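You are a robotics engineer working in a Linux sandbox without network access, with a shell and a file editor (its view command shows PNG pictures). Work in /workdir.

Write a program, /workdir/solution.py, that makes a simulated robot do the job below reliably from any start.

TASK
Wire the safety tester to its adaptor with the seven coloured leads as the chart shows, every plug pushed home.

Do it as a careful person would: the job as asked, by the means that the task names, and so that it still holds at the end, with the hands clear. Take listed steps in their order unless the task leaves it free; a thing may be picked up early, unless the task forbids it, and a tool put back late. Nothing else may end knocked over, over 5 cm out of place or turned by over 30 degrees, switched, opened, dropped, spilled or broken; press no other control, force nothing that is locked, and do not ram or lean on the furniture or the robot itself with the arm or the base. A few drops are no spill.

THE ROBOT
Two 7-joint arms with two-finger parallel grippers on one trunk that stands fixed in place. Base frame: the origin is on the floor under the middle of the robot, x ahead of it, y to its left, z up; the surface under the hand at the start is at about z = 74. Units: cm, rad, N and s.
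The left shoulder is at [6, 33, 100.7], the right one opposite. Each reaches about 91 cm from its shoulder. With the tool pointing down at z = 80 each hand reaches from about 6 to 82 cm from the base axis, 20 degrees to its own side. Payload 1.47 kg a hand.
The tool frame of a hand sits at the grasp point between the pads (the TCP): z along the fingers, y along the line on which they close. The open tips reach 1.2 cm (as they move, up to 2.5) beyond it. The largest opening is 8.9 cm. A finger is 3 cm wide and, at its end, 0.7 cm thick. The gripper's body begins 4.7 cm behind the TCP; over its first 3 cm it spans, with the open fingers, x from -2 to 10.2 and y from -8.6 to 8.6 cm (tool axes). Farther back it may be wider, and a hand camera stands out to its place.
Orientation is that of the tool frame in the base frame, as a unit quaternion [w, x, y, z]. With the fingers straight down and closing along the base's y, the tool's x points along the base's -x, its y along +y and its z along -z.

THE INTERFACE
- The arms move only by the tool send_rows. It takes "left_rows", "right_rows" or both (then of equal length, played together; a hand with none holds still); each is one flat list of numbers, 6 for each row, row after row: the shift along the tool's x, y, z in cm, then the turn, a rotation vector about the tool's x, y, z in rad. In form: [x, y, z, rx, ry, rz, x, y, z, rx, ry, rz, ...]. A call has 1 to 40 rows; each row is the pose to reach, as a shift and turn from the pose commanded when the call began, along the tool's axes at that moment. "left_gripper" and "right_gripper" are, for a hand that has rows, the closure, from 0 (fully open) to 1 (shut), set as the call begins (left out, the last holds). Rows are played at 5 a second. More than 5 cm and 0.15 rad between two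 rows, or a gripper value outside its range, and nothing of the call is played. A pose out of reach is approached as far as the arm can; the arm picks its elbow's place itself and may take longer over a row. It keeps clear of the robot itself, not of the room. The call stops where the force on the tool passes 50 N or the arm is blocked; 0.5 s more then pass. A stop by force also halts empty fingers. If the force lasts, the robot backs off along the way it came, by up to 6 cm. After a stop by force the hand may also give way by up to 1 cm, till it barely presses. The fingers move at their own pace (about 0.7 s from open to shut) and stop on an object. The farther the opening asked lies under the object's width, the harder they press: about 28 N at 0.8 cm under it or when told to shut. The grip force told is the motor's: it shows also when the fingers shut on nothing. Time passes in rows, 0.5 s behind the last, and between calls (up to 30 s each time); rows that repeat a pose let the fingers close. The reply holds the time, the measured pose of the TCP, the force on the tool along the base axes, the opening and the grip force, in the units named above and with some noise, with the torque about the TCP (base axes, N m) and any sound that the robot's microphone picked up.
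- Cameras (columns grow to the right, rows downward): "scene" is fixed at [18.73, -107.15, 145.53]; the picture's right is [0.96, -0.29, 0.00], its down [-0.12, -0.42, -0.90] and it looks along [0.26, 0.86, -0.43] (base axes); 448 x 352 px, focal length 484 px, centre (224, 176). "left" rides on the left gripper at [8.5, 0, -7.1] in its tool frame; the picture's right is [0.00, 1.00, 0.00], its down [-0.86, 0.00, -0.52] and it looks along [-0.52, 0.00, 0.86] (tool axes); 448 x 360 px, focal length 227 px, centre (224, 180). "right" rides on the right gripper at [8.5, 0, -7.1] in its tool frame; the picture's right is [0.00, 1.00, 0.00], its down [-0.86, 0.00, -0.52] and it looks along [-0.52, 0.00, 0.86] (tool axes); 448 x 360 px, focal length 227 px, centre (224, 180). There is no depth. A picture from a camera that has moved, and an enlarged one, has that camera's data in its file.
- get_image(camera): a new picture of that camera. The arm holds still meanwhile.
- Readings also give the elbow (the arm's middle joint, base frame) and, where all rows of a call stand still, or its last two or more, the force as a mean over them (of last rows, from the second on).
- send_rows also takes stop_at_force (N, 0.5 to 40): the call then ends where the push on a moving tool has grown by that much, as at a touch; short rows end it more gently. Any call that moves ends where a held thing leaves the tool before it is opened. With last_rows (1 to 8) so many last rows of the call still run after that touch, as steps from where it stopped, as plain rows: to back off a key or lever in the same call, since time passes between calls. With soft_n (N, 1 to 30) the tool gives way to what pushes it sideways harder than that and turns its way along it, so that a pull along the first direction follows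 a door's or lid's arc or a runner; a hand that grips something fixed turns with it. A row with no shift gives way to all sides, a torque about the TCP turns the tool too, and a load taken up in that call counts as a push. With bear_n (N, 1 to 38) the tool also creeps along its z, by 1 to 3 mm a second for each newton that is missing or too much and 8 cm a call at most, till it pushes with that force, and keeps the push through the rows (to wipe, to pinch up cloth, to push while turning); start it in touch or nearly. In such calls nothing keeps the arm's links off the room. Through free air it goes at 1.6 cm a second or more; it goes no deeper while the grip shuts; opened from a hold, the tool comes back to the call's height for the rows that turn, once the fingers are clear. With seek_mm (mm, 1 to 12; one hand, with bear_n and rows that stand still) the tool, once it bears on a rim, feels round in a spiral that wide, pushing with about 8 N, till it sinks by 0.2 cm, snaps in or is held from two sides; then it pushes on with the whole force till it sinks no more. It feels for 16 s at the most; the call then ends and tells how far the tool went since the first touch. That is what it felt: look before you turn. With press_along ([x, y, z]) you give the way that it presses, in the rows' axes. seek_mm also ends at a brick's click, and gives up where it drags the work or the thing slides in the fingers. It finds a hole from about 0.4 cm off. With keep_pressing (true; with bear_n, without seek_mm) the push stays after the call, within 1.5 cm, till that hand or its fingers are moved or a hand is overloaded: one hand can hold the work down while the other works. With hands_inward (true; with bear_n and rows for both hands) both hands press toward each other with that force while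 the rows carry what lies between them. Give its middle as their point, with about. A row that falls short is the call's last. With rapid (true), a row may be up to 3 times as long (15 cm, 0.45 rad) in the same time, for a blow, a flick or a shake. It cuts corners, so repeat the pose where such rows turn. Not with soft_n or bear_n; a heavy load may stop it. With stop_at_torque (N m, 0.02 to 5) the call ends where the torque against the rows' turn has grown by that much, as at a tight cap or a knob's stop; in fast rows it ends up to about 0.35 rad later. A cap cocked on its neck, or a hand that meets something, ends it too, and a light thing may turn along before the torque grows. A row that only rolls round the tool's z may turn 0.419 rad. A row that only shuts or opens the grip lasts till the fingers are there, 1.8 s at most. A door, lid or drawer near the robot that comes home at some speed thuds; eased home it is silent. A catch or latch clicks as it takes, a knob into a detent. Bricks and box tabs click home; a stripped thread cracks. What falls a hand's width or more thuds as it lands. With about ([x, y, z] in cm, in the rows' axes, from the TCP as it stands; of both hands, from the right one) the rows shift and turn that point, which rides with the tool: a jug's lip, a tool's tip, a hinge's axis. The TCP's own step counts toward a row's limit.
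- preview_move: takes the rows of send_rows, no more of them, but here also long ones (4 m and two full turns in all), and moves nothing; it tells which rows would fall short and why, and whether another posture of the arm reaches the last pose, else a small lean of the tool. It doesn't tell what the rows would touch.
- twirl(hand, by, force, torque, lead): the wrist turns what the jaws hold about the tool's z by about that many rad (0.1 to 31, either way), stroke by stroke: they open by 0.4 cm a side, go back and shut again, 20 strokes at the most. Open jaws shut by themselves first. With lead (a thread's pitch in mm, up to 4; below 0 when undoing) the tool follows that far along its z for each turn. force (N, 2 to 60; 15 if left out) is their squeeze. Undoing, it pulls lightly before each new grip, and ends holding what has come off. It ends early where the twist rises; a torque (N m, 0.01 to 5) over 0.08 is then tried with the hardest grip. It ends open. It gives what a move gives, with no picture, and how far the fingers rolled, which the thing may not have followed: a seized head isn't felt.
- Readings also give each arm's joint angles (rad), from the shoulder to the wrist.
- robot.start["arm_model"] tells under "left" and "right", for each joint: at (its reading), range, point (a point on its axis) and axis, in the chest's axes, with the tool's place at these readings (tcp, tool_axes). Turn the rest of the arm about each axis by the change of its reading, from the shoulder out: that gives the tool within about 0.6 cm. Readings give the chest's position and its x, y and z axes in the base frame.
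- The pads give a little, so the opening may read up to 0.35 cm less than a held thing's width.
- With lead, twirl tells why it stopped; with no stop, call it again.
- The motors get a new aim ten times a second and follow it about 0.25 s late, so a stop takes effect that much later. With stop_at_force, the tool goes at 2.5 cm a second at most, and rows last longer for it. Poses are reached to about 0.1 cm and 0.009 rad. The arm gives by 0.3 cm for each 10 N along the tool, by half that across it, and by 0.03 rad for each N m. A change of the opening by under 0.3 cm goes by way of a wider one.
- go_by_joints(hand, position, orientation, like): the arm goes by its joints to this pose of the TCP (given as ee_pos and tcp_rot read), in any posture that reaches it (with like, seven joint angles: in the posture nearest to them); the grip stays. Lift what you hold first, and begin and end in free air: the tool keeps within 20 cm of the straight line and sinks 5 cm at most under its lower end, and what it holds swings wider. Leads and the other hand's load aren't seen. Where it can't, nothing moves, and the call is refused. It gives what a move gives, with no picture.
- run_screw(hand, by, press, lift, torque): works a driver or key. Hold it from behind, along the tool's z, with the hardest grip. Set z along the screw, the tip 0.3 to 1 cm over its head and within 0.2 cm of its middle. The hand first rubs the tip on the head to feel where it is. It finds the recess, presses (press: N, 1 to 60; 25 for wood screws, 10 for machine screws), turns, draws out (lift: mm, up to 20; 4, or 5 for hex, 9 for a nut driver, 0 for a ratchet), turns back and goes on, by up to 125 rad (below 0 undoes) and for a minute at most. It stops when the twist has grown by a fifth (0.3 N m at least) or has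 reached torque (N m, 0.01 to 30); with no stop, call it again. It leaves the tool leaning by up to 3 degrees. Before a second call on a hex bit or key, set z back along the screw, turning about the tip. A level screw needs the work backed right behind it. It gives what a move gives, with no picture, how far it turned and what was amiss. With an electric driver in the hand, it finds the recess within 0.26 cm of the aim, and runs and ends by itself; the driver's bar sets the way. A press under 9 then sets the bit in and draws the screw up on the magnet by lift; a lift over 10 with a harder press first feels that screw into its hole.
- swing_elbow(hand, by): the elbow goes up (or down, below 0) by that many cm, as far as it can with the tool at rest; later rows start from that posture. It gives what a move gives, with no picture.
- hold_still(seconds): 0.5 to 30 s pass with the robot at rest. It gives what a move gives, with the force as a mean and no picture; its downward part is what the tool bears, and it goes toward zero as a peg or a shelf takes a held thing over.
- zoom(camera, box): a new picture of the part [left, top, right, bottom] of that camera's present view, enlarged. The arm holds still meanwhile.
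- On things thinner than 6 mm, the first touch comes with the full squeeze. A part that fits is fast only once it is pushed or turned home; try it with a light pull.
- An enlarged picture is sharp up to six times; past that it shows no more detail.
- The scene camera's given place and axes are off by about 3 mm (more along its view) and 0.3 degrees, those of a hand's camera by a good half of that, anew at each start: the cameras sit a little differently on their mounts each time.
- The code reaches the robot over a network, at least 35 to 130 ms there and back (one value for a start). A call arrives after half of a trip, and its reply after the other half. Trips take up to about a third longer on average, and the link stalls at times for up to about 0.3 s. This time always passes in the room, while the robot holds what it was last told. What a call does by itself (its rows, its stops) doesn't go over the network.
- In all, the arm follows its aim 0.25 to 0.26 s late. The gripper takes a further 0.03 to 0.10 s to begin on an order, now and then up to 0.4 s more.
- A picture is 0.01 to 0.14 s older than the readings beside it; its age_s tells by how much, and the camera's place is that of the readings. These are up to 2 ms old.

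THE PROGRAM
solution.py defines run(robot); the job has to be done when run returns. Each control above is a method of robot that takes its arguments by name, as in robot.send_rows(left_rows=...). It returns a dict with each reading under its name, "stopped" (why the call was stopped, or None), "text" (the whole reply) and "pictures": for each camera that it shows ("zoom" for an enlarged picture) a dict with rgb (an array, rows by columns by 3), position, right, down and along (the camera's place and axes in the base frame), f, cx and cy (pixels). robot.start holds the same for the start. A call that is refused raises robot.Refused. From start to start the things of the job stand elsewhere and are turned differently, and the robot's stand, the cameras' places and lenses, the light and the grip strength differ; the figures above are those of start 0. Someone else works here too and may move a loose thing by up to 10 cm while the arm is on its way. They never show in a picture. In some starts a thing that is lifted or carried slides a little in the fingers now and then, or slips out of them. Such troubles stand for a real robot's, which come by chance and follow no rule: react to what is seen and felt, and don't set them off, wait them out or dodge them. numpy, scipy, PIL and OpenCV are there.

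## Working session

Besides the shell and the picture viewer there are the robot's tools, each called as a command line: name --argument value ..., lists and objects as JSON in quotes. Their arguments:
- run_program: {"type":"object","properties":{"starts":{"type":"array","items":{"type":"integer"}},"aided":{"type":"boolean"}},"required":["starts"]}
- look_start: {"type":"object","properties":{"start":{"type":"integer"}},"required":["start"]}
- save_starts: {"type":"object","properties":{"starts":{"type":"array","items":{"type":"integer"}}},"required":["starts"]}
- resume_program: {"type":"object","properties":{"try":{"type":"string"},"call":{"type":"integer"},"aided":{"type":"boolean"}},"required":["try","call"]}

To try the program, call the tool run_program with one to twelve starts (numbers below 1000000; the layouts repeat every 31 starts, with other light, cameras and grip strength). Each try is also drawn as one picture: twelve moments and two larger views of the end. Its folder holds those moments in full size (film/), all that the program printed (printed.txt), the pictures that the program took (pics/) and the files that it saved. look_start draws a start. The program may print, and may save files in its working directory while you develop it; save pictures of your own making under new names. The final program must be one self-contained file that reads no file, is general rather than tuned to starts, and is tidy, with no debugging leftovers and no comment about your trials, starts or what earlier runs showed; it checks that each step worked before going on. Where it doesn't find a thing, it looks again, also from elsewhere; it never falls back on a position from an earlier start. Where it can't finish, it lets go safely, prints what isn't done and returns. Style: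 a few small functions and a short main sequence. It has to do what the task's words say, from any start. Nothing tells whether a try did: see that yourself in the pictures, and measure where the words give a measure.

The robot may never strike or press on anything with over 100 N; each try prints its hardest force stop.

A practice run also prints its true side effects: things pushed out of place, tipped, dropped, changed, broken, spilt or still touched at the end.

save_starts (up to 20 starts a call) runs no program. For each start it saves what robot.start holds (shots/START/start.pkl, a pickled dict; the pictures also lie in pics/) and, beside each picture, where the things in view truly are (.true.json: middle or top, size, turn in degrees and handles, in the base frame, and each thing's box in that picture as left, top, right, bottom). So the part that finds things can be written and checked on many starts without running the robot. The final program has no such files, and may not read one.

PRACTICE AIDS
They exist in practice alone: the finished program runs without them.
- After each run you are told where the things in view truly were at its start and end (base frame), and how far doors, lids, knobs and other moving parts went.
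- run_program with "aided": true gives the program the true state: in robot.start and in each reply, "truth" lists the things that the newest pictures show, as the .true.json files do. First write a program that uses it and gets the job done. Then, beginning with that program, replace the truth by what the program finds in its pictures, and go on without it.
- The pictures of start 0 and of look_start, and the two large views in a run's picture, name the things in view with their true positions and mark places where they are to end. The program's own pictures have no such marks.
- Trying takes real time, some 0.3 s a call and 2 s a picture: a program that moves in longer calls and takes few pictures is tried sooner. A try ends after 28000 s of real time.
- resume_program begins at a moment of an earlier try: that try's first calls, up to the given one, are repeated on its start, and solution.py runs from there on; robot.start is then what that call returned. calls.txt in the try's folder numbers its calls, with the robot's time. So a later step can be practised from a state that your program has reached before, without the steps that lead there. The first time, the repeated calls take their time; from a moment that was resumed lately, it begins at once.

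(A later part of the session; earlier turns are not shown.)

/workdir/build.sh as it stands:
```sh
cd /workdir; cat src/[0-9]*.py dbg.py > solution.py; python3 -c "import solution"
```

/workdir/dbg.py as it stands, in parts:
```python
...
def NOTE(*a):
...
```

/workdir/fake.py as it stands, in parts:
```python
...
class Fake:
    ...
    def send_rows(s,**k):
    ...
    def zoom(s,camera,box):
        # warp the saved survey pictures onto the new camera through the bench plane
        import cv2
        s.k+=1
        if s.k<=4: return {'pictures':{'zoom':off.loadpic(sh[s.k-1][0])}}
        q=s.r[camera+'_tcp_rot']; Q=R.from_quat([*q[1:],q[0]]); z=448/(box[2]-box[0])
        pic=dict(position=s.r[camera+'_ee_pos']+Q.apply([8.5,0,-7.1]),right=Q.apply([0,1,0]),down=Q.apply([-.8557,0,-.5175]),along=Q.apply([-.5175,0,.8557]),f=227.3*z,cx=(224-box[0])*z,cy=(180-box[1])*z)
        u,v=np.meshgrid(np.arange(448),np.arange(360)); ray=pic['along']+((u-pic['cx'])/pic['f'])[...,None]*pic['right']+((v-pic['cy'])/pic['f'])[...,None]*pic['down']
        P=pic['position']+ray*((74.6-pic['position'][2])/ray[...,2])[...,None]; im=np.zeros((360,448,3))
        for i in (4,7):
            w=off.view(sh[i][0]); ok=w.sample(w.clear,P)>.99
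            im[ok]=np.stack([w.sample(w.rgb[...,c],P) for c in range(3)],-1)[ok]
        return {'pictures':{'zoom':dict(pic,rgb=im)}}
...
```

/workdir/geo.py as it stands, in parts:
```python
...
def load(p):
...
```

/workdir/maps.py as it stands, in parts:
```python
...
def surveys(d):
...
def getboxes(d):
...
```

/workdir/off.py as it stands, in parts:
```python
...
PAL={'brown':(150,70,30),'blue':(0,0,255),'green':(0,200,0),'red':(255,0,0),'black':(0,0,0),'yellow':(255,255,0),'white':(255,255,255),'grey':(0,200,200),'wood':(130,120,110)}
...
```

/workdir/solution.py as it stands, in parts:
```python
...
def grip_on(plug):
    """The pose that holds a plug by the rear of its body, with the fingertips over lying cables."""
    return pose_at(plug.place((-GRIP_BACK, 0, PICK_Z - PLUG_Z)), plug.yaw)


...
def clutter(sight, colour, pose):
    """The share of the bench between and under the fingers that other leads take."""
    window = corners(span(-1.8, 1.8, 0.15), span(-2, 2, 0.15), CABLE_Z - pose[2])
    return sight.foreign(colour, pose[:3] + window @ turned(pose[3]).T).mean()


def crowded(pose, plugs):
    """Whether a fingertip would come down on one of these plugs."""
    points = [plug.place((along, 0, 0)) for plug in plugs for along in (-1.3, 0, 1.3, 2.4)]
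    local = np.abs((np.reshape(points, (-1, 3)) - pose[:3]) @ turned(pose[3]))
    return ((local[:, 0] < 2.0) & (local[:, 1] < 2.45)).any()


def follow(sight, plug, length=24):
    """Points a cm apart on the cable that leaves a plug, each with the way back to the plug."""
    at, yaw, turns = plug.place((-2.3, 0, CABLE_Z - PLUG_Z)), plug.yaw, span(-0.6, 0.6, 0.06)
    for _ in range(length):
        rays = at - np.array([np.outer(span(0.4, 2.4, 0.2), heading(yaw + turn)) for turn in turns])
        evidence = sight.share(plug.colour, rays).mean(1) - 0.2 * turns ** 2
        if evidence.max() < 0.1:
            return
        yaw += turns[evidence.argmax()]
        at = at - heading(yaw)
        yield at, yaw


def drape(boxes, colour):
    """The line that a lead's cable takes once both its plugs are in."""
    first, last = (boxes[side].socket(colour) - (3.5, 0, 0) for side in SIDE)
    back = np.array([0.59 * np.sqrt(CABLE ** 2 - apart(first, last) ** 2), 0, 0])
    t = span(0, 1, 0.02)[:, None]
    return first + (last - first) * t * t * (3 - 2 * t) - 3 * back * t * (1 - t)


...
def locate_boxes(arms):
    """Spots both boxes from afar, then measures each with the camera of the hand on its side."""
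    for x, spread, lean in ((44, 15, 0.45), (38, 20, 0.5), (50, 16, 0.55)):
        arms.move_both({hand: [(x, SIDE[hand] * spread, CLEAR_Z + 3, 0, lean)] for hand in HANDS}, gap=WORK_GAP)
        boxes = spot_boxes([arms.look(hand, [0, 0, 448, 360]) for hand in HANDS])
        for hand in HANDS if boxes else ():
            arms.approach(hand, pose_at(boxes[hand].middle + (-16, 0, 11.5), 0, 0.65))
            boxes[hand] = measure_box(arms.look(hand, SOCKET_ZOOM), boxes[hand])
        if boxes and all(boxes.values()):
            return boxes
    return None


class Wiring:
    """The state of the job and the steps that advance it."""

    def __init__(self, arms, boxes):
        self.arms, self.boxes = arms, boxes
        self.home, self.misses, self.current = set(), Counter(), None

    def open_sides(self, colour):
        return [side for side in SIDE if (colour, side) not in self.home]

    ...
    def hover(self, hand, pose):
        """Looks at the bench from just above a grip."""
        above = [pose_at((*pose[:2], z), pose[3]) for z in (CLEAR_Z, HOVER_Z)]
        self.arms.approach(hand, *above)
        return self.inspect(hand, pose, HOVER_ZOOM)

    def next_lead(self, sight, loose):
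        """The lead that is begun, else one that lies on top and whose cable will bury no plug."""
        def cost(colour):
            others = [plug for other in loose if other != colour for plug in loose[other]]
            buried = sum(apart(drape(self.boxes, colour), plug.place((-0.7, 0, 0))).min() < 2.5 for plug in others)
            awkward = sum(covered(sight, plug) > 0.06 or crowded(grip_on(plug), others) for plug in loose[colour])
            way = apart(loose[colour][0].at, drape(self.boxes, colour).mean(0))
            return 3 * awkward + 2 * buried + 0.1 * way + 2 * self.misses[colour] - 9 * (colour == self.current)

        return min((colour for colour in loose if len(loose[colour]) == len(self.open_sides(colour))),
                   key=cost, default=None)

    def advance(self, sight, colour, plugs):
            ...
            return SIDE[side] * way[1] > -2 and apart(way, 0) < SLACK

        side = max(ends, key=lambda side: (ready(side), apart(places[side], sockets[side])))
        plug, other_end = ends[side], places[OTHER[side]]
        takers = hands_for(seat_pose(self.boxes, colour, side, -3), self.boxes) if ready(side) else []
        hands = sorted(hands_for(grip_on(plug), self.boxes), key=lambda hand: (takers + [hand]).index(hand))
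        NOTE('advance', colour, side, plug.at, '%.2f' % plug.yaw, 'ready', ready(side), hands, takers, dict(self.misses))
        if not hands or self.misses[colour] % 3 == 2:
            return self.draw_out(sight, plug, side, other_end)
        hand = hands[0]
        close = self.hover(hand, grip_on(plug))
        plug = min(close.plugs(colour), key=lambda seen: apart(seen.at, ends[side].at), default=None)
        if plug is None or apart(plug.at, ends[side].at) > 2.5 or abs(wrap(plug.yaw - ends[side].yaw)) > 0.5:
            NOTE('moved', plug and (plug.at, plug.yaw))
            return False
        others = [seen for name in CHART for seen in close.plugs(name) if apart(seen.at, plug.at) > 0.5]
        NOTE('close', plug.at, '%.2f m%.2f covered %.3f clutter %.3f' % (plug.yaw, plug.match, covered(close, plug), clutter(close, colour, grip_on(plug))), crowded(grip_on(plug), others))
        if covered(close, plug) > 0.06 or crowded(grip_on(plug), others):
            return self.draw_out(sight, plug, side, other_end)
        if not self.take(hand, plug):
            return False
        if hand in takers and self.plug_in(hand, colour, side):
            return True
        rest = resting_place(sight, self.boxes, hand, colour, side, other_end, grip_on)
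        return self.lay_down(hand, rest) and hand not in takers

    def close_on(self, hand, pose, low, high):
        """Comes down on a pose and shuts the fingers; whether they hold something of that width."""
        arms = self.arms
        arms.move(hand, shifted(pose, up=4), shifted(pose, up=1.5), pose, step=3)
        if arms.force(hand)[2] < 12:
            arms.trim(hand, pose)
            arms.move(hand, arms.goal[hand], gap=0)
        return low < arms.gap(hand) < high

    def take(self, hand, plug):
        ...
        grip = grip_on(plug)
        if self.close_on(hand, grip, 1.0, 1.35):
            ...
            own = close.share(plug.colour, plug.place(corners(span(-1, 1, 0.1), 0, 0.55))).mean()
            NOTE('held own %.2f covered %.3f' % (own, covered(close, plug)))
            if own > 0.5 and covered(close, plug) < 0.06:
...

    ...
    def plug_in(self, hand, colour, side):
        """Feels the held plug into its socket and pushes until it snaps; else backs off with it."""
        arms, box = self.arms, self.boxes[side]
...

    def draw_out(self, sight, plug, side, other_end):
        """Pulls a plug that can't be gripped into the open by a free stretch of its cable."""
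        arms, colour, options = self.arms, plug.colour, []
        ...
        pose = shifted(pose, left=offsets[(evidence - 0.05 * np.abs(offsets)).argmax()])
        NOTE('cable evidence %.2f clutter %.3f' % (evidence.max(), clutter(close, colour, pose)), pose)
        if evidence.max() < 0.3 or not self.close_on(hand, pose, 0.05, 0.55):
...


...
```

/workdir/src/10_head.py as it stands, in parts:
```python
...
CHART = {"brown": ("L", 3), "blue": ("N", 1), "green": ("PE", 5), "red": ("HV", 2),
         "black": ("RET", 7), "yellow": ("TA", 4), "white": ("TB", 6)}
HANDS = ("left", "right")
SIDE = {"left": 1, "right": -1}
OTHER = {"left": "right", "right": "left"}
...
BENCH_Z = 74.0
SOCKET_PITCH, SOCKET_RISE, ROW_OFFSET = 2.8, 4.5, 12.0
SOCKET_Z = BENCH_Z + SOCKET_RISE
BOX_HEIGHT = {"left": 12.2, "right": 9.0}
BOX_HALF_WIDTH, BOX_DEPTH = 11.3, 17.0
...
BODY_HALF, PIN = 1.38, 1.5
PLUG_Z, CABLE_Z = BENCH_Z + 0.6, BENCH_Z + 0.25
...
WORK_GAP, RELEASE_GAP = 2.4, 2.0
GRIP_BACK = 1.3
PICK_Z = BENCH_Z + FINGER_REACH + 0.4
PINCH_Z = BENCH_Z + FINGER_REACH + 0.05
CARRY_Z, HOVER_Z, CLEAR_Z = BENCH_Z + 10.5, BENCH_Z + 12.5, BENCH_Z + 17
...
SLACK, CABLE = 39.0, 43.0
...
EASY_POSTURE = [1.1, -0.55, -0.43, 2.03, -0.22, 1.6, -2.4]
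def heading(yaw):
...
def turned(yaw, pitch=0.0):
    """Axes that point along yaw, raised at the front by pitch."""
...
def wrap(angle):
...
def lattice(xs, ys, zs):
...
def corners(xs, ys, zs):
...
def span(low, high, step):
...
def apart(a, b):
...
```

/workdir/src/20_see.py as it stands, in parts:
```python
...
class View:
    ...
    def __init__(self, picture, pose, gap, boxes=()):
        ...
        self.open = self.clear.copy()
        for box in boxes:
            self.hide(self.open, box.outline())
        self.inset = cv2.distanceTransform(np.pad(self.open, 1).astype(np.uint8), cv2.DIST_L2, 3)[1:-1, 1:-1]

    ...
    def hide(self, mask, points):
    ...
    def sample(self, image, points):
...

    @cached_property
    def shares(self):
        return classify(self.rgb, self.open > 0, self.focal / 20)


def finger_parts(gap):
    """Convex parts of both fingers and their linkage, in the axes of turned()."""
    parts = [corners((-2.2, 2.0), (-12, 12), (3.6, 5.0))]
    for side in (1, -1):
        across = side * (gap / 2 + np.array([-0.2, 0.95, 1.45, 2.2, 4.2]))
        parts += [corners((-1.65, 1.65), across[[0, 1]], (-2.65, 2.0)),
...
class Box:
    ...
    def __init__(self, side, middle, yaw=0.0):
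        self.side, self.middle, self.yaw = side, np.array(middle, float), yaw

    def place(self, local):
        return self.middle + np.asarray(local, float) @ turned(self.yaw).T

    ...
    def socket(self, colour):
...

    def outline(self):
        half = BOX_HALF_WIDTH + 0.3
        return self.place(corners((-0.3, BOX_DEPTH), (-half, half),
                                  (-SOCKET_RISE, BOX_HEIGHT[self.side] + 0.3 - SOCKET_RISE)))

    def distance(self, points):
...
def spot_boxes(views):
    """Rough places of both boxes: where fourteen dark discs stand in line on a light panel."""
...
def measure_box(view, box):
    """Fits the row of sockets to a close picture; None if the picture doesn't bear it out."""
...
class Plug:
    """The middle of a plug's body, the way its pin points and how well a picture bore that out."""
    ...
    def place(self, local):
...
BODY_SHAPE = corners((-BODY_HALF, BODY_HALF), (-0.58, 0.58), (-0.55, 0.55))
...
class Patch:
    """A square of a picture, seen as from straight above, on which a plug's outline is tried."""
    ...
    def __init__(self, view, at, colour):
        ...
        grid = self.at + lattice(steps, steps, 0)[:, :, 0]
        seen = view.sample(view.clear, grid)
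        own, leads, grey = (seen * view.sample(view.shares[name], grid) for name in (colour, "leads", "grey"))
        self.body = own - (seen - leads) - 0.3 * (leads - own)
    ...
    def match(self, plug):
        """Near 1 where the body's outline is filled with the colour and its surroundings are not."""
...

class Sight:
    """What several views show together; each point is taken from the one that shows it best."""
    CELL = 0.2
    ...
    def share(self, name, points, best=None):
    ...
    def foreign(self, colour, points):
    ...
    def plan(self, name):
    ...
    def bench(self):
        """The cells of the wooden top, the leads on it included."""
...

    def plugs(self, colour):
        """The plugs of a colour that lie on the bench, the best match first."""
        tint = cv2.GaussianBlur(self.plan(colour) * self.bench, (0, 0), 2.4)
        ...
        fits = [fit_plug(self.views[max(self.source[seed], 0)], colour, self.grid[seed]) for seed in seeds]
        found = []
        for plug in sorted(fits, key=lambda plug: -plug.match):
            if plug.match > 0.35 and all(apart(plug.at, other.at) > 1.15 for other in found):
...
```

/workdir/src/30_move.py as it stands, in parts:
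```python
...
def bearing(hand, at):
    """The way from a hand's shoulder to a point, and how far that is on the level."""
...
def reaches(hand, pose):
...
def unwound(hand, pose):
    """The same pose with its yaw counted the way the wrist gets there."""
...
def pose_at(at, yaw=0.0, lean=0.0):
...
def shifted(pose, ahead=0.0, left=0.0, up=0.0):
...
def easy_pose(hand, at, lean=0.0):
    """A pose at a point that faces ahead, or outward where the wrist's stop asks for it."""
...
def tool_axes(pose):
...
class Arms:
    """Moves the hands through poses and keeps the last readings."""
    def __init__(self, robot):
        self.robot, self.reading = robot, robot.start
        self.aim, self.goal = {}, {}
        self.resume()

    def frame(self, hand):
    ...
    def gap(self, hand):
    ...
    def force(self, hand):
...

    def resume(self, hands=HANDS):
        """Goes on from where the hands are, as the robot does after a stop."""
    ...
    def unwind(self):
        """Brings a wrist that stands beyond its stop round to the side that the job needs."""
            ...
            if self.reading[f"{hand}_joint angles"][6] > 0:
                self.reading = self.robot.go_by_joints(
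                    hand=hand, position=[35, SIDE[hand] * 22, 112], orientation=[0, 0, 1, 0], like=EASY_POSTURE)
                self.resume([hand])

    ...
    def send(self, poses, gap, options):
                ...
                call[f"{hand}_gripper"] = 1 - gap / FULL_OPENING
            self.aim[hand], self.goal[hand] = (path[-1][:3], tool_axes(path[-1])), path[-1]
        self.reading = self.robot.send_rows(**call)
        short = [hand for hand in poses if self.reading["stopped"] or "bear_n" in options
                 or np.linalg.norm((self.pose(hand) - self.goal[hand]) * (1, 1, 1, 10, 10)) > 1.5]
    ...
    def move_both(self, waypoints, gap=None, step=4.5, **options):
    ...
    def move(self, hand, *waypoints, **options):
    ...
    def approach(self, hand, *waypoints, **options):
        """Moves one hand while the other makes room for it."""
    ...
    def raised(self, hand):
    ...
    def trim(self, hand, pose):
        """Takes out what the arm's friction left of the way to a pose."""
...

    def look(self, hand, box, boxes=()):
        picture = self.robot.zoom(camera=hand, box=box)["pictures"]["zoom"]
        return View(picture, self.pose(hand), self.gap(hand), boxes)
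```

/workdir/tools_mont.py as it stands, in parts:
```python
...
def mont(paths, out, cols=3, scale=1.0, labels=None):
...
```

```bash
cd /workdir && cp -r src tmp/src_v1 && python3 - <<'EOF'
import re
def sub(f,a,b,n=1):
    s=open(f).read(); assert s.count(a)>=1,(f,a); open(f,'w').write(s.replace(a,b,n))
f='src/20_see.py'
sub(f,'''        for box in boxes:
            self.hide(self.open, box.outline())
''','''        for part in (part for box in boxes for part in box.parts()):
            self.hide(self.open, part)
''')
sub(f,'''        self.side, self.middle, self.yaw = side, np.array(middle, float), yaw

''','''        self.side, self.middle, self.yaw = side, np.array(middle, float), yaw
        self.filled = set()

''')
sub(f,'''    def outline(self):
        half = BOX_HALF_WIDTH + 0.3
        return self.place(corners((-0.3, BOX_DEPTH), (-half, half),
                                  (-SOCKET_RISE, BOX_HEIGHT[self.side] + 0.3 - SOCKET_RISE)))
''','''    def plug(self, colour):
        """A lead's plug as it sits when it is home."""
        return Plug(colour, self.socket(colour) - BODY_HALF * heading(self.yaw), self.yaw)

    def parts(self):
        """Convex outlines of the case and of the plugs in it."""
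        half, top = BOX_HALF_WIDTH + 0.3, BOX_HEIGHT[self.side] + 0.3 - SOCKET_RISE
        case = self.place(corners((-0.3, BOX_DEPTH), (-half, half), (-SOCKET_RISE, top)))
        return [case] + [self.plug(colour).place(1.6 * BODY_SHAPE) for colour in self.filled]
''')
sub(f,'''class Sight:
''','''def is_home(view, home):
    """Whether a picture shows a plug of the right colour in a socket, with its body up to the panel."""
    patch = Patch(view, home.at, home.colour)
    shifts = corners(span(-1.6, 0.4, 0.1), span(-0.3, 0.3, 0.15), 0)
    plug = max((Plug(home.colour, at, home.yaw) for at in home.place(shifts)), key=patch.score)
    NOTE('is_home', home.colour, plug.at - home.at, '%.2f' % patch.match(plug))
    return patch.match(plug) > 0.3 and (home.at - plug.at) @ heading(home.yaw) < 0.45


class Sight:
''')
sub(f,'''    def plugs(self, colour):
''','''    @cached_property
    def margin(self):
        """How far each cell lies inside the bench's edge."""
        return cv2.distanceTransform(np.pad(self.bench, 1), cv2.DIST_L2, 3)[1:-1, 1:-1] * self.CELL

    def margin_at(self, at):
        return map_coordinates(self.margin, ((at[:2] - self.grid[0, 0, :2]) / self.CELL)[:, None], order=0)[0]

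    def plugs(self, colour):
''')
s=open(f).read()+'''
    def far_end(self, colour, start):
        """Where a cable, traced from near a point, is last seen: as a plug that points on from there."""
        cable = (self.plan(colour) * self.bench > 0.5).astype(np.uint8)
        band, fronts = cv2.dilate(cable, np.ones((11, 11))), []
        distance = np.where(cable, apart(self.grid, start), np.inf)
        reached = cable * (distance < distance.min() + 1)
        while (grown := cv2.dilate(reached, np.ones((5, 5))) & band).sum() > reached.sum():
            if (cable & (grown > reached)).any():
                fronts.append(self.grid[(cable & (grown > reached)) > 0])
            reached = grown
        if len(fronts) < 12:
            return None
        end = fronts[-1][0]
        way = end - min(fronts[-8], key=lambda at: apart(at, end))
        return Plug(colour, end, np.arctan2(way[1], way[0]))
'''
open(f,'w').write(s)

f='src/30_move.py'
sub(f,'''        self.aim, self.goal = {}, {}
        self.resume()
''','''        self.aim, self.goal, self.popped = {}, {}, False
        self.resume()

    def ask(self, control, **arguments):
        """Calls a control and listens for a plug that pops out."""
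        reply = getattr(self.robot, control)(**arguments)
        self.popped |= "pop" in reply["text"]
        return reply
''')
sub(f,'''                self.reading = self.robot.go_by_joints(
                    hand=hand, position=[35, SIDE[hand] * 22, 112], orientation=[0, 0, 1, 0], like=EASY_POSTURE)
''','''                self.reading = self.ask("go_by_joints", hand=hand, position=[35, SIDE[hand] * 22, 112],
                                        orientation=[0, 0, 1, 0], like=EASY_POSTURE)
''')
sub(f,'''            self.aim[hand], self.goal[hand] = (path[-1][:3], tool_axes(path[-1])), path[-1]
        self.reading = self.robot.send_rows(**call)
''','''        self.reading = self.ask("send_rows", **call)
        for hand, path in poses.items():
            self.aim[hand], self.goal[hand] = (path[-1][:3], tool_axes(path[-1])), path[-1]
''')
sub(f,'''        picture = self.robot.zoom(camera=hand, box=box)["pictures"]["zoom"]
''','''        picture = self.ask("zoom", camera=hand, box=box)["pictures"]["zoom"]
''')
sub(f,'''    def look(self, hand, box, boxes=()):
''','''    def holds(self, hand):
        return 0.1 < self.gap(hand) < 1.7

    def let_go(self, hand, gap=WORK_GAP):
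        here = self.goal[hand]
        self.move(hand, here, shifted(here, up=2), self.raised(hand), gap=gap)

    def park(self):
        """Sets down whatever a hand still holds and lifts both hands clear."""
        for hand in filter(self.holds, HANDS):
            here = self.goal[hand]
            self.move(hand, shifted(here, up=PICK_Z - here[2]), stop_at_force=3)
            self.let_go(hand)
        self.move_both({hand: [self.raised(hand), easy_pose(hand, (40, SIDE[hand] * 24, BENCH_Z + 32))]
                        for hand in HANDS})

    def look(self, hand, box, boxes=()):
''')
EOF
cat > src/40_plan.py <<'EOF'


# ---------------------------------------------------------------- planning

GRIPPER_SHAPE = np.vstack([corners((-1.6, 1.6), (-2.7, 2.7), (-2.5, 0)),
                           corners((-1, 1), (-6.5, -4.5, 4.5, 6.5), 4.2),
                           corners((-3, 0, 2.3), span(-5.2, 5.2, 2.6), (4.5, 8)),
                           corners((-10.3, -7, 3.5, 5.7), (-2, 0, 2), 7.6),
                           corners((-10.3, -7), (-1.5, 1.5), 4.7)])


def fits(hand, pose, boxes):
    """Whether a hand gets to a pose without touching a box or, down on the bench, the plugs in it."""
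    shape = pose[:3] + GRIPPER_SHAPE @ turned(pose[3]).T
    sockets = [box.socket(colour) for box in boxes.values() for colour in box.filled if pose[2] < SOCKET_Z]
    return (reaches(hand, pose) and all(box.distance(shape).min() > 0.5 for box in boxes.values())
            and all(apart(pose[:3], socket) > 8 for socket in sockets))


def hands_for(pose, boxes):
    return sorted((hand for hand in HANDS if fits(hand, pose, boxes)), key=lambda hand: bearing(hand, pose)[1])


def grip_on(plug):
    """The pose that holds a plug by the rear of its body, with the fingertips over lying cables."""
    return pose_at(plug.place((-GRIP_BACK, 0, PICK_Z - PLUG_Z)), plug.yaw)


def covered(sight, plug):
    """Whether other cables lie across a plug."""
    top = np.vstack([corners(span(-1.1, 1.1, 0.1), (-0.25, 0, 0.25), 0.55), corners(span(-2.8, -1.8, 0.05), 0, 0.1)])
    return (sight.foreign(plug.colour, plug.place(top)) > 0.6).mean() > 0.04


def clutter(sight, colour, pose):
    """The share of the bench between and under the fingers that other leads take."""
    window = corners(span(-1.8, 1.8, 0.15), span(-2, 2, 0.15), CABLE_Z - pose[2])
    return sight.foreign(colour, pose[:3] + window @ turned(pose[3]).T).mean()


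def crowded(pose, plugs):
    """Whether a fingertip would come down on one of these plugs."""
    points = [plug.place((along, 0, 0)) for plug in plugs for along in (-1.3, 0, 1.3, 2.4)]
    local = np.abs((np.reshape(points, (-1, 3)) - pose[:3]) @ turned(pose[3]))
    return ((local[:, 0] < 2.0) & (local[:, 1] < 2.45)).any()


def follow(sight, plug, length=24):
    """Points a cm apart on the cable that leaves a plug, each with the way back to the plug."""
    at, yaw, turns = plug.place((-2.3, 0, CABLE_Z - PLUG_Z)), plug.yaw, span(-0.6, 0.6, 0.06)
    for _ in range(length):
        rays = at - np.array([np.outer(span(0.4, 2.4, 0.2), heading(yaw + turn)) for turn in turns])
        evidence = sight.share(plug.colour, rays).mean(1) - 0.2 * turns ** 2
        if evidence.max() < 0.1:
            return
        yaw += turns[evidence.argmax()]
        at = at - heading(yaw)
        yield at, yaw


def drape(boxes, colour):
    """The line that a lead's cable takes once both its plugs are in."""
    first, last = (boxes[side].socket(colour) - (3.5, 0, 0) for side in SIDE)
    back = np.array([0.59 * np.sqrt(CABLE ** 2 - apart(first, last) ** 2), 0, 0])
    t = span(0, 1, 0.02)[:, None]
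    return first + (last - first) * t * t * (3 - 2 * t) - 3 * back * t * (1 - t)


class Errand:
    """A loose plug, the box that it belongs in and where its lead's other end is."""

    def __init__(self, sight, boxes, plug, side, other_end):
        self.sight, self.boxes, self.plug, self.side, self.other_end = sight, boxes, plug, side, other_end
        self.colour, self.socket = plug.colour, boxes[side].socket(plug.colour)
        self.takers = hands_for(shifted(grip_on(boxes[side].plug(self.colour)), -3), boxes)
        way = self.socket - other_end
        self.ready = SIDE[side] * way[1] > -2 and apart(way, 0) < SLACK

    def open_places(self, toll=0.0):
        """Bare spots on the way to the socket and within the cable's slack, the best first."""
        sight, outward = self.sight, SIDE[self.side]
        taken = cv2.blur(sight.plan("leads") - sight.plan(self.colour), (31, 21))[::4, ::4]
        grid, margin = sight.grid[::4, ::4], sight.margin[::4, ::4]
        depth, y = self.socket[0] - grid[..., 0], grid[..., 1]
        lane = max(outward * self.boxes[OTHER[self.side]].socket(self.colour)[1] + 2, outward * self.other_end[1] + 4)
        cost = (40 * taken + 0.1 * np.maximum(12 - margin, 0) ** 2 + 0.1 * np.abs(depth - 20) + np.maximum(13 - depth, 0)
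                + 0.06 * np.abs(y - self.socket[1]) + 2 * np.maximum(lane - outward * y, 0)
                + 0.4 * np.maximum(apart(grid, self.other_end) - SLACK + 2, 0) + toll * apart(grid, self.plug.at))
        return grid.reshape(-1, 3)[np.argsort(cost, axis=None)[:1500]]

    def resting_pose(self, hand):
        """Where a hand lays the plug down so that it can be taken to its socket from there."""
        poses = (grip_on(Plug(self.colour, at, SIDE[self.side] * yaw))
                 for at in self.open_places() for yaw in (0.4, 0.2, 0, -0.3))
        return next((pose for pose in poses if fits(hand, pose, self.boxes)
                     and any(reaches(taker, pose) for taker in self.takers)), None)

    def pinches(self, wish):
        """Free stretches of the cable about that far behind the plug, as (hand, pose, length, flip)."""
        options = []
        for length, (at, yaw) in enumerate(follow(self.sight, self.plug), 3):
            for flip in (0, np.pi):
                pose = pose_at((*at[:2], PINCH_Z), yaw + flip)
                cost = (60 * clutter(self.sight, self.colour, pose) + 0.3 * flip + 0.2 * abs(length - wish)
                        + 3 * max(3 - self.sight.margin_at(at), 0))
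                options += [(cost, hand, pose, length, flip) for hand in hands_for(pose, self.boxes)]
        return [option[1:] for option in sorted(options, key=lambda option: option[0])]

    def tow(self, hand, pinch, length, flip):
        """The way of a hand that trails the plug to a bare spot on that length of its cable."""
        start = shifted(pinch, -3 * np.cos(flip), up=2.5)
        for at in self.open_places(toll=0.15):
            way = self.plug.at - at
            laid = Plug(self.colour, at, np.arctan2(way[1], way[0]))
            end = pose_at(laid.place((-length, 0, start[2] - PLUG_Z)), laid.yaw + flip)
            if apart(way, 0) < (6 if self.plug.match else 12) or self.sight.margin_at(end) < 4:
                continue
            path = np.linspace(unwound(hand, start), unwound(hand, end), 6)
            if (abs(path[-1, 3] - path[0, 3]) < 2.5 and all(fits(hand, pose, self.boxes) for pose in path)
                    and hands_for(grip_on(laid), self.boxes)):
                return [*path[:-1], shifted(end, up=-1.5)]
        return None
EOF
cat > src/50_job.py <<'EOF'


# ---------------------------------------------------------------- the job

SURVEY_ZOOMS = ([30, 45, 230, 205], [218, 45, 418, 205])
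HOVER_ZOOM, GRIP_ZOOM, SOCKET_ZOOM = [112, 60, 336, 240], [149, 170, 299, 290], [140, 105, 308, 240]
ROW_ZOOM = [104, 40, 344, 233]

# Where the hands watch the bench from: how far before the panels, and how far to each side.
VIEWPOINTS = ((29, 21), (24, 32), (34, 19))
MAX_STEPS = 70


def locate_boxes(arms):
    """Spots both boxes from afar, then measures each with the camera of the hand on its side."""
    for x, spread, lean in ((44, 15, 0.45), (38, 20, 0.5), (50, 16, 0.55)):
        arms.move_both({hand: [(x, SIDE[hand] * spread, CLEAR_Z + 3, 0, lean)] for hand in HANDS}, gap=WORK_GAP)
        boxes = spot_boxes([arms.look(hand, [0, 0, 448, 360]) for hand in HANDS])
        for hand in HANDS if boxes else ():
            arms.approach(hand, pose_at(boxes[hand].middle + (-16, 0, 11.5), 0, 0.65))
            boxes[hand] = measure_box(arms.look(hand, SOCKET_ZOOM), boxes[hand])
        if boxes and all(boxes.values()):
            return boxes
    return None


class Wiring:
    """The state of the job and the steps that advance it."""

    def __init__(self, arms, boxes):
        self.arms, self.boxes = arms, boxes
        self.current, self.stalls, self.setbacks = None, Counter(), []

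    def open_sides(self, colour):
        return [side for side in SIDE if colour not in self.boxes[side].filled]

    def missing(self):
        return [(colour, side) for colour in CHART for side in self.open_sides(colour)]

    def failures(self, plug):
        """How often a plug wasn't got from where it lies; the count starts over so that all ways recur."""
        return sum(old.colour == plug.colour and apart(old.at, plug.at) < 2 for old in self.setbacks) % 4

    # Looking

    def survey(self, viewpoint):
        (x, y, _), (back, spread) = (self.boxes["left"].middle + self.boxes["right"].middle) / 2, viewpoint
        watch = {hand: easy_pose(hand, (x - back, y + SIDE[hand] * spread, BENCH_Z + 36), 0.2) for hand in HANDS}
        self.arms.move_both({hand: [self.arms.raised(hand), watch[hand]] for hand in HANDS}, gap=WORK_GAP)
        views = [self.arms.look(hand, zoom, self.boxes.values()) for hand in HANDS for zoom in SURVEY_ZOOMS]
        return Sight(views, (x - 46, y - 60), (x + 16, y + 56))

    def loose(self, sight, colour):
        plugs = [plug for plug in sight.plugs(colour) if self.failures(plug) < 3]
        return plugs[:len(self.open_sides(colour))]

    def inspect(self, hand, pose, zoom):
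        view = self.arms.look(hand, zoom, self.boxes.values())
        return Sight([view], pose[:2] - 12, pose[:2] + 12)

    def hover(self, hand, pose):
        """Looks at the bench from just above a grip."""
        self.arms.approach(hand, *(pose_at((*pose[:2], z), pose[3]) for z in (CLEAR_Z, HOVER_Z)))
        return self.inspect(hand, pose, HOVER_ZOOM)

    def doubtful(self):
        """The plugs that went in, but that a look from above doesn't show home."""
        self.arms.popped, found = False, []
        for side, box in self.boxes.items():
            self.arms.approach(side, self.arms.raised(side), pose_at(box.middle + (-5, 0, 17), 0, 0.1))
            view = self.arms.look(side, ROW_ZOOM)
            found += [(colour, side) for colour in sorted(box.filled) if not is_home(view, box.plug(colour))]
        return found

    # Choosing

    def next_lead(self, sight):
        """The lead that is begun, else one that lies on top and whose cable will bury no plug."""
        loose = {colour: self.loose(sight, colour) for colour in CHART if self.open_sides(colour)}
        NOTE('loose', ' '.join('%s(%.0f,%.0f %.1f m%.1f)' % (c[:3], *p.at[:2], p.yaw, p.match) for c, ps in loose.items() for p in ps))

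        def cost(colour):
            own, line = loose[colour], drape(self.boxes, colour)
            others = [plug for other in loose if other != colour for plug in loose[other]]
            buried = sum(apart(line, plug.place((-0.7, 0, 0))).min() < 2.5 for plug in others)
            awkward = sum(covered(sight, plug) or crowded(grip_on(plug), others) for plug in own)
            unseen = len(self.open_sides(colour)) - len(own)
            way = min((apart(plug.at, line.mean(0)) for plug in own), default=20)
            return (3 * awkward + 2 * buried + 6 * unseen + 0.1 * way
                    + 2 * self.stalls[colour] - 14 * (colour == self.current))

        return min(loose, key=cost)

    def next_errand(self, sight, colour):
        """The plug of a lead to move now. If one isn't seen from anywhere, its cable's end stands in."""
        sides, plugs = self.open_sides(colour), self.loose(sight, colour)
        for viewpoint in VIEWPOINTS[1:]:
            if len(plugs) < len(sides):
                sight = self.survey(viewpoint)
                plugs = self.loose(sight, colour)
        places = {side: self.boxes[side].socket(colour) for side in SIDE}
        if len(plugs) < len(sides):
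            plugs.append(sight.far_end(colour, plugs[0].at if plugs else places[OTHER[sides[0]]]))
            NOTE('far end', colour, plugs[-1] and (plugs[-1].at, plugs[-1].yaw))
        ends = dict(zip(sides, sorted(filter(None, plugs), key=lambda plug: -plug.at[1])))
        places.update({side: plug.at for side, plug in ends.items()})
        errands = [Errand(sight, self.boxes, plug, side, places[OTHER[side]]) for side, plug in ends.items()]
        return max(errands, default=None,
                   key=lambda errand: (not errand.plug.match, errand.ready, apart(errand.plug.at, errand.socket)))

    # Handling

    def step(self):
        """Moves one plug: home if it can go there now, else to a better place."""
        sight = self.survey(VIEWPOINTS[0])
        self.current = self.next_lead(sight)
        self.stalls[self.current] += 1
        errand = self.next_errand(sight, self.current)
        if errand and not self.fetch(errand):
            self.setbacks.append(errand.plug)

    def fetch(self, errand):
        """Takes a plug and delivers it, or draws it out if it can't be gripped; whether it was moved."""
        hands = sorted(hands_for(grip_on(errand.plug), self.boxes), key=lambda hand: hand not in errand.takers)
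        NOTE('advance', errand.colour, errand.side, errand.plug.at, '%.2f' % errand.plug.yaw, 'ready', errand.ready, hands, errand.takers, 'stalls', self.stalls[errand.colour], 'fails', self.failures(errand.plug))
        if not hands or not errand.plug.match or self.failures(errand.plug) > 1:
            return self.draw_out(errand)
        hand, close = hands[0], self.hover(hands[0], grip_on(errand.plug))
        plug = min(close.plugs(errand.colour), key=lambda seen: apart(seen.at, errand.plug.at), default=None)
        if plug is None or apart(plug.at, errand.plug.at) > 2.5 or abs(wrap(plug.yaw - errand.plug.yaw)) > 0.5:
            NOTE('moved', plug and (plug.at, plug.yaw))
            return False
        others = [seen for colour in CHART for seen in close.plugs(colour) if apart(seen.at, plug.at) > 0.5]
        NOTE('close', plug.at, '%.2f m%.2f clutter %.3f' % (plug.yaw, plug.match, clutter(close, plug.colour, grip_on(plug))), 'covered', covered(close, plug), 'crowded', crowded(grip_on(plug), others))
        if covered(close, plug) or crowded(grip_on(plug), others):
            return self.draw_out(errand)
        if not self.take(hand, plug):
            self.arms.let_go(hand)
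            return False
        if not (errand.ready and hand in errand.takers and self.plug_in(hand, errand.colour, errand.side)):
            self.lay_down(hand, errand.resting_pose(hand))
        return True

    def close_on(self, hand, pose, low, high):
        """Comes down on a pose and shuts the fingers; whether they hold something of that width."""
        arms = self.arms
        if arms.move(hand, shifted(pose, up=4), shifted(pose, up=1.5), pose, step=3) and arms.load(hand) < 12:
            arms.trim(hand, pose)
            arms.move(hand, arms.goal[hand], gap=0)
        NOTE('close_on gap %.2f' % arms.gap(hand), arms.force(hand))
        return low < arms.gap(hand) < high

    def take(self, hand, plug):
        """Grips a plug, checks its colour and slides it back from under anything on its pin."""
        grip = grip_on(plug)
        if not self.close_on(hand, grip, *BODY_WIDTH):
            return False
        close, top = self.inspect(hand, grip, GRIP_ZOOM), plug.place(corners(span(-1, 1, 0.1), 0, 0.55))
        tints = ("white", "grey") if plug.colour == "white" else (plug.colour,)
        NOTE('held own %.2f' % sum(close.share(tint, top).mean() for tint in tints))
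        return (sum(close.share(tint, top).mean() for tint in tints) > 0.4
                and self.arms.move(hand, shifted(grip, -2, up=0.6), shifted(grip, -3, up=3), step=2))

    def carry(self, hand, goal):
        """Takes what a hand holds over to a pose, well in front of the boxes."""
        here, lane = self.arms.goal[hand], self.boxes["left"].middle[0] - 10
        return self.arms.approach(hand, pose_at((*here[:2], CARRY_Z), here[3]),
                                  pose_at((min(here[0], lane), here[1], CARRY_Z), here[3]),
                                  pose_at((min(goal[0], lane), goal[1], CARRY_Z), goal[3]),
                                  shifted(goal, up=1.5), goal, step=3.5)

    def lay_down(self, hand, pose):
        if pose is not None and self.arms.holds(hand):
            self.carry(hand, shifted(pose, up=0.2))
        NOTE('lay_down', pose, 'gap %.2f' % self.arms.gap(hand), self.arms.force(hand))
        self.arms.let_go(hand)

    def plug_in(self, hand, colour, side):
        """Feels the held plug into its socket and pushes until it snaps; else backs off with it."""
        arms, box = self.arms, self.boxes[side]
        seat = grip_on(box.plug(colour))
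        ready = shifted(seat, -PIN - 0.8, up=0.1)
        if not self.carry(hand, ready) or arms.gap(hand) < BODY_WIDTH[0]:
            NOTE('lost on the way gap %.2f' % arms.gap(hand), arms.force(hand))
            return False
        arms.trim(hand, ready)
        arms.move(hand, *[arms.goal[hand]] * 3, bear_n=17, seek_mm=7, press_along=[-1, 0, 0])
        NOTE('seek', colour, side, (arms.pose(hand) - seat)[:4], 'snap' in arms.reading["text"])
        if "snap" not in arms.reading["text"]:
            arms.look(hand, [168, 215, 280, 305])  # DEV
            arms.move(hand, shifted(ready, -1), step=1.5)
            return False
        box.middle[1] += 0.7 * (arms.pose(hand)[1] - seat[1])
        box.filled.add(colour)
        self.stalls[colour] = 0
        arms.let_go(hand, RELEASE_GAP)
        return True

    def reseat(self, colour, side):
        """Draws a doubtful plug and pushes it in anew; if it has fallen out, it counts as loose again."""
        arms, seat = self.arms, grip_on(self.boxes[side].plug(colour))
        hand = hands_for(shifted(seat, -3), self.boxes)[0]
        self.boxes[side].filled.remove(colour)
        NOTE('reseat', colour, side)
        arms.approach(hand, arms.raised(hand), shifted(seat, up=CLEAR_Z - seat[2]), gap=RELEASE_GAP)
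        if not (self.close_on(hand, seat, *BODY_WIDTH) and arms.move(hand, shifted(seat, -3), step=0.5)):
            arms.let_go(hand, RELEASE_GAP)
        elif not self.plug_in(hand, colour, side):
            self.lay_down(hand, shifted(seat, -15, up=-SOCKET_RISE + 1.5))

    def draw_out(self, errand):
        """Pulls a plug that can't be gripped into the open by a free stretch of its cable."""
        pinches = errand.pinches(wish=4 + 3 * (self.stalls[errand.colour] // 3 % 4))[:8]
        tows = ((pinch, errand.tow(*pinch)) for pinch in pinches)
        pinch, path = next((tow for tow in tows if tow[1]), (None, None))
        NOTE('draw_out', errand.colour, len(pinches), pinch, path and path[-1])
        if path is None:
            return False
        hand, pose = pinch[:2]
        close, offsets = self.hover(hand, pose), span(-2, 2, 0.1)
        lines = pose[:3] + lattice(span(-1, 1, 0.2), offsets, CABLE_Z - PINCH_Z)[:, :, 0] @ turned(pose[3]).T
        evidence = close.share(errand.colour, lines).mean(0)
        pose = shifted(pose, left=offsets[(evidence - 0.05 * np.abs(offsets)).argmax()])
        held = evidence.max() > 0.3 and self.close_on(hand, pose, *CABLE_WIDTH)
        if held:
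            self.arms.approach(hand, *path, step=1.5, stop_at_force=7)
        NOTE('towed', held, 'evidence %.2f' % evidence.max(), self.arms.pose(hand), self.arms.reading['stopped'])
        self.arms.let_go(hand)
        return held

    def complete(self):
        """Works until all plugs are in, and checks them then and whenever one was heard to pop out."""
        for _ in range(MAX_STEPS):
            self.step()
            if self.arms.popped or not self.missing():
                for colour, side in self.doubtful():
                    self.reseat(colour, side)
            if not self.missing():
                return


def run(robot):
    arms, job = Arms(robot), None
    try:
        arms.unwind()
        boxes = locate_boxes(arms)
        if boxes:
            job = Wiring(arms, boxes)
            job.complete()
    except robot.Refused as refusal:
        print("The robot refused a move:", refusal)
    arms.park()
    if job is None:
        print("Not done: the tester and the adaptor weren't found.")
    elif job.missing():
        print("Not plugged in:", ", ".join(f"{colour} at the {BOX_NAME[side]}" for colour, side in job.missing()))
    else:
        print("All fourteen plugs are home.")
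EOF
python3 - <<'EOF'
def sub(f,a,b,n=1):
    s=open(f).read(); assert s.count(a)>=1,(f,a); open(f,'w').write(s.replace(a,b,n))
sub('src/10_head.py','BOX_HEIGHT = {','BOX_NAME = {"left": "tester", "right": "adaptor"}\nBOX_HEIGHT = {')
sub('src/10_head.py','GRIP_BACK = 1.3\n','BODY_WIDTH, CABLE_WIDTH = (1.0, 1.35), (0.1, 0.55)\nGRIP_BACK = 1.3\n')
sub('src/30_move.py','''    def resume(self''','''    def load(self, hand):
        return np.linalg.norm(self.force(hand))

    def resume(self''')
sub('off.py',"G={}\n","G={'NOTE':lambda *a: print('  #',*a)}\n")
EOF
sh build.sh && time python3 fake.py runs/008_start13 1.2 16 && grep "#" tmp/fake/log.txt | cut -c1-200 | tail -30
```

```text
Traceback (most recent call last):
  File "/workdir/fake.py", line 34, in <module>
    import os; os.makedirs('tmp/fake',exist_ok=True); f=Fake(); sh=[(os.path.abspath(p),m) for p,m in sh]; os.chdir('tmp/fake'); S.MAX_STEPS=int(sys.argv[3]); S.run(f)
                                                                                                                                                               ~~~~~^^^
  File "/workdir/solution.py", line 994, in run
    LOG=Logged(robot); _run(LOG)
                       ~~~~^^^^^
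  File "/workdir/solution.py", line 950, in run
    boxes = locate_boxes(arms)
  File "/workdir/solution.py", line 722, in locate_boxes
    boxes = spot_boxes([arms.look(hand, [0, 0, 448, 360]) for hand in HANDS])
                        ~~~~~~~~~^^^^^^^^^^^^^^^^^^^^^^^^
  File "/workdir/solution.py", line 581, in look
    picture = self.ask("zoom", camera=hand, box=box)["pictures"]["zoom"]
              ~~~~~~~~^^^^^^^^^^^^^^^^^^^^^^^^^^^^^^
  File "/workdir/solution.py", line 478, in ask
    self.popped |= "pop" in reply["text"]
                            ~~~~~^^^^^^^^
KeyError: 'text'

real	0m0.926s
user	0m0.979s
sys	0m0.096s
```

```bash
cd /workdir && sed -i "s/return {'pictures':/return {'text':'','pictures':/" fake.py && python3 - <<'EOF'
def sub(f,a,b,n=1):
    s=open(f).read(); assert s.count(a)>=1,(f,a); open(f,'w').write(s.replace(a,b,n))
f='src/50_job.py'
sub(f,'        self.arms.popped, found = False, []\n','        found = []\n')
sub(f,'''                    self.reseat(colour, side)
''','''                    self.reseat(colour, side)
                self.arms.popped = False
''')
EOF
sh build.sh && time python3 fake.py runs/008_start13 1.2 16 && grep "#" tmp/fake/log.txt | cut -c1-200 | tail -22;  time python3 fake.py runs/008_start13 0.25 8 && grep "#" tmp/fake/log.txt | grep -v loose| cut -c1-200 | tail -22
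```

```text
Not plugged in: blue at the tester, blue at the adaptor, green at the tester, green at the adaptor, black at the tester, black at the adaptor, white at the tester, white at the adaptor
   # close [ 51.42 -21.33  74.6 ] -0.55 m0.93 clutter 0.121 covered False crowded False
   # close_on gap 1.20 [ 0.8  0.4 -1.1]
   # held own 0.97
   # seek red right [-2.3  0.   0.1  0. ] True
   # loose blu(65,-34 0.0 m0.8) blu(66,-39 0.0 m0.8) gre(71,37 0.4 m0.8) bla(64,33 -0.5 m0.8) bla(61,29 -0.5 m0.8) whi(65,14 -0.1 m0.7)
   # advance black right [61.08 28.93 74.6 ] -0.49 ready False ['left'] ['right'] stalls 1 fails 0
   # close [61.13 28.91 74.6 ] -0.47 m0.83 clutter 0.030 covered False crowded False
   # close_on gap 1.20 [-0.2  0.7  0.1]
   # held own 0.72
   # lay_down [50.57 -2.69 76.9  -0.4   0.  ] gap 1.20 [-0.2  0.7  0.1]
   # loose blu(65,-34 0.0 m0.8) blu(66,-39 0.0 m0.8) gre(71,37 0.4 m0.8) bla(64,33 -0.5 m0.8) bla(61,29 -0.5 m0.8) whi(65,14 -0.1 m0.7)
   # advance black right [61.08 28.93 74.6 ] -0.49 ready False ['left'] ['right'] stalls 2 fails 0
   # close [61.13 28.91 74.6 ] -0.47 m0.83 clutter 0.030 covered False crowded False
   # close_on gap 1.20 [-0.2  0.7  0.1]
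   # held own 0.72
   # lay_down [50.57 -2.69 76.9  -0.4   0.  ] gap 1.20 [-0.2  0.7  0.1]
   # loose blu(65,-34 0.0 m0.8) blu(66,-39 0.0 m0.8) gre(71,37 0.4 m0.8) bla(64,33 -0.5 m0.8) bla(61,29 -0.5 m0.8) whi(65,14 -0.1 m0.7)
   # advance black right [61.08 28.93 74.6 ] -0.49 ready False ['left'] ['right'] stalls 3 fails 0
   # close [61.13 28.91 74.6 ] -0.47 m0.83 clutter 0.030 covered False crowded False
   # close_on gap 1.20 [-0.2  0.7  0.1]
   # held own 0.72
   # lay_down [50.57 -2.69 76.9  -0.4   0.  ] gap 1.20 [-0.2  0.7  0.1]
Not plugged in: brown at the tester, brown at the adaptor, blue at the tester, blue at the adaptor, green at the tester, green at the adaptor, red at the tester, red at the adaptor, black at the tester, black at the adaptor, yellow at the tester, yellow at the adaptor, white at the tester, white at the adaptor
   # close_on gap 0.25 [-0.2  0.7  0.1]
   # towed True evidence 0.93 [45.96 14.49 77.55 -0.78 -0.  ] None
   # advance brown left [55.61  5.04 74.6 ] -0.20 ready True ['left', 'right'] ['left'] stalls 4 fails 2
   # draw_out brown 8 ('left', array([48.56,  6.89, 76.55, -0.32,  0.  ]), 7, 0) [45.97 14.5  77.55 -0.78  0.  ]
   # close_on gap 0.25 [-0.2  0.7  0.1]
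   # towed True evidence 0.93 [45.96 14.48 77.55 -0.78 -0.  ] None
   # advance brown left [55.61  4.96 74.6 ] -0.24 ready True ['left', 'right'] ['left'] stalls 5 fails 2
   # draw_out brown 8 ('left', array([48.59,  6.93, 76.55, -0.36,  0.  ]), 7, 0) [47.29 14.99 77.55 -0.88  0.  ]
   # close_on gap 0.25 [-0.2  0.7  0.1]
   # towed True evidence 0.95 [47.29 14.97 77.55 -0.88 -0.  ] None
   # advance brown left [55.61  4.96 74.6 ] -0.24 ready True ['left', 'right'] ['left'] stalls 6 fails 2
   # draw_out brown 8 ('left', array([47.65,  7.28, 76.55, -0.36,  0.  ]), 8, 0) [46.65 15.76 77.55 -0.88  0.  ]
   # close_on gap 0.25 [-0.2  0.7  0.1]
   # towed True evidence 0.95 [46.65 15.74 77.55 -0.88 -0.  ] None
   # advance brown left [55.61  4.96 74.6 ] -0.24 ready True ['left', 'right'] ['left'] stalls 7 fails 2
   # draw_out brown 8 ('left', array([47.65,  7.28, 76.55, -0.36,  0.  ]), 8, 0) [46.65 15.76 77.55 -0.88  0.  ]
   # close_on gap 0.25 [-0.2  0.7  0.1]
   # towed True evidence 0.95 [46.65 15.74 77.55 -0.88 -0.  ] None
   # advance brown left [55.61  4.96 74.6 ] -0.24 ready True ['left', 'right'] ['left'] stalls 8 fails 2
   # draw_out brown 8 ('left', array([47.65,  7.28, 76.55, -0.36,  0.  ]), 8, 0) [46.65 15.76 77.55 -0.88  0.  ]
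   # close_on gap 0.25 [-0.2  0.7  0.1]
   # towed True evidence 0.95 [46.65 15.74 77.55 -0.88 -0.  ] None
real	0m44.513s
user	0m42.721s
sys	0m0.887s

real	0m21.463s
user	0m20.212s
sys	0m0.804s
```

```bash
cd /workdir && python3 - <<'EOF'
def sub(f,a,b,n=1):
    s=open(f).read(); assert s.count(a)>=1,(f,a); open(f,'w').write(s.replace(a,b,n))
f='src/50_job.py'
sub(f,'''or draws it out if it can't be gripped; whether it was moved."""''','''or draws it out if it can't be gripped; true if it was taken."""''')
sub(f,'''        if path is None:
            return False
''','''        if path is None:
            return
''')
sub(f,'''        self.arms.let_go(hand)
        return held
''','''        self.arms.let_go(hand)
''')
EOF
cat > t5.py <<'EOF'
from off import *
from maps import surveys,getboxes
d='runs/010_start13'; b=getboxes(d); S=surveys(d); x,y,_=(b['left'].middle+b['right'].middle)/2
for k,fl,fr in ((16,'brown yellow','brown yellow white'),(27,'brown yellow red green black','brown yellow red green black white'),(31,'brown yellow red green black','brown yellow red green black white blue')):
    b['left'].filled=set(fl.split()); b['right'].filled=set(fr.split())
    s=Sight([view(p,2.4,b.values()) for p,_ in S[k]],(x-46,y-60),(x+16,y+56))
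    t=time.time(); e=s.far_end('white',b['right'].socket('white')); print(k,e and (e.at,e.yaw,s.margin_at(e.at)),time.time()-t, [(c,p.at,round(p.match,2)) for c in CHART for p in s.plugs(c)])
    if e:
        er=Errand(s,b,e,'left',b['right'].socket('white')); P=er.pinches(4)[:8]
        for p in P[:3]: t=time.time(); w=er.tow(*p); print('  ',p,w and w[-1],round(time.time()-t,2))
EOF
python3 t5.py
```

```text
16 None 0.5708465576171875 [('brown', array([ 72.2 , -12.17,  74.6 ]), np.float32(0.8)), ('blue', array([ 65.13, -33.8 ,  74.6 ]), np.float32(0.82)), ('blue', array([ 65.41, -38.96,  74.6 ]), np.float32(0.81)), ('green', array([70.66, 36.65, 74.6 ]), np.float32(0.88)), ('green', array([72.56, 31.8 , 74.6 ]), np.float32(0.84)), ('red', array([ 51.36, -21.2 ,  74.6 ]), np.float32(0.9)), ('red', array([ 54.85, -17.45,  74.6 ]), np.float32(0.85)), ('black', array([63.69, 33.4 , 74.6 ]), np.float32(0.82)), ('black', array([61.13, 28.8 , 74.6 ]), np.float32(0.77)), ('yellow', array([ 71.96, -15.26,  74.6 ]), np.float32(0.82)), ('yellow', array([71.88,  5.01, 74.6 ]), np.float32(0.81))]
27 (array([60.56, -8.2 , 74.6 ]), np.float64(2.176340990399866), np.float32(16.61702)) 0.43764805793762207 [('blue', array([50.48,  4.28, 74.6 ]), np.float32(0.84)), ('blue', array([ 62.49, -32.36,  74.6 ]), np.float32(0.8)), ('green', array([ 72.28, -18.45,  74.6 ]), np.float32(0.89)), ('yellow', array([ 72.03, -11.07,  74.6 ]), np.float32(0.86)), ('yellow', array([ 72.18, -15.41,  74.6 ]), np.float32(0.82))]
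31 (array([60.76, -8.2 , 74.6 ]), np.float64(2.1421338066285234), np.float32(16.61702)) 0.5239965915679932 [('blue', array([41.84, 12.95, 74.6 ]), np.float32(0.84)), ('yellow', array([ 72.03, -11.07,  74.6 ]), np.float32(0.85))]
```

```bash
cd /workdir && sed -i 's/seen = view.sample(view.clear, grid)\n        own/X/' src/20_see.py && python3 - <<'EOF'
def sub(f,a,b,n=1):
    s=open(f).read(); assert s.count(a)>=1,(f,a); open(f,'w').write(s.replace(a,b,n))
sub('src/20_see.py','''        seen = view.sample(view.clear, grid)
        own,''','''        seen = view.sample(view.open, grid)
        own,''')
EOF
cat > t6.py <<'EOF'
from off import *
from maps import surveys,getboxes
from tools_mont import mont
d='runs/010_start13'; b=getboxes(d); S=surveys(d); x,y,_=(b['left'].middle+b['right'].middle)/2
out=[]
for k,fl,fr in ((16,'brown yellow','brown yellow white'),(27,'brown yellow red green black','brown yellow red green black white')):
    b['left'].filled=set(fl.split()); b['right'].filled=set(fr.split())
    s=Sight([view(p,2.4,b.values()) for p,_ in S[k]],(x-46,y-60),(x+16,y+56))
    im=sum(s.plan(n)[...,None]*np.array(c) for n,c in PAL.items())*(0.5+0.5*s.bench[...,None])
    out.append(im[::-1,::-1].astype(np.uint8))
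    print(k,[(c,p.at,round(p.match,2)) for c in CHART for p in s.plugs(c)])
mont(out,'tmp/a.png',2,1.5,['',''])
EOF
python3 t6.py
```

```text
16 [('blue', array([ 65.13, -33.8 ,  74.6 ]), np.float32(0.82)), ('blue', array([ 65.41, -38.96,  74.6 ]), np.float32(0.81)), ('green', array([70.66, 36.65, 74.6 ]), np.float32(0.88)), ('green', array([72.56, 31.8 , 74.6 ]), np.float32(0.84)), ('red', array([ 51.36, -21.2 ,  74.6 ]), np.float32(0.9)), ('red', array([ 54.85, -17.45,  74.6 ]), np.float32(0.85)), ('black', array([63.69, 33.4 , 74.6 ]), np.float32(0.82)), ('black', array([61.13, 28.8 , 74.6 ]), np.float32(0.77))]
27 [('blue', array([50.48,  4.28, 74.6 ]), np.float32(0.84)), ('blue', array([ 62.49, -32.36,  74.6 ]), np.float32(0.8))]
```

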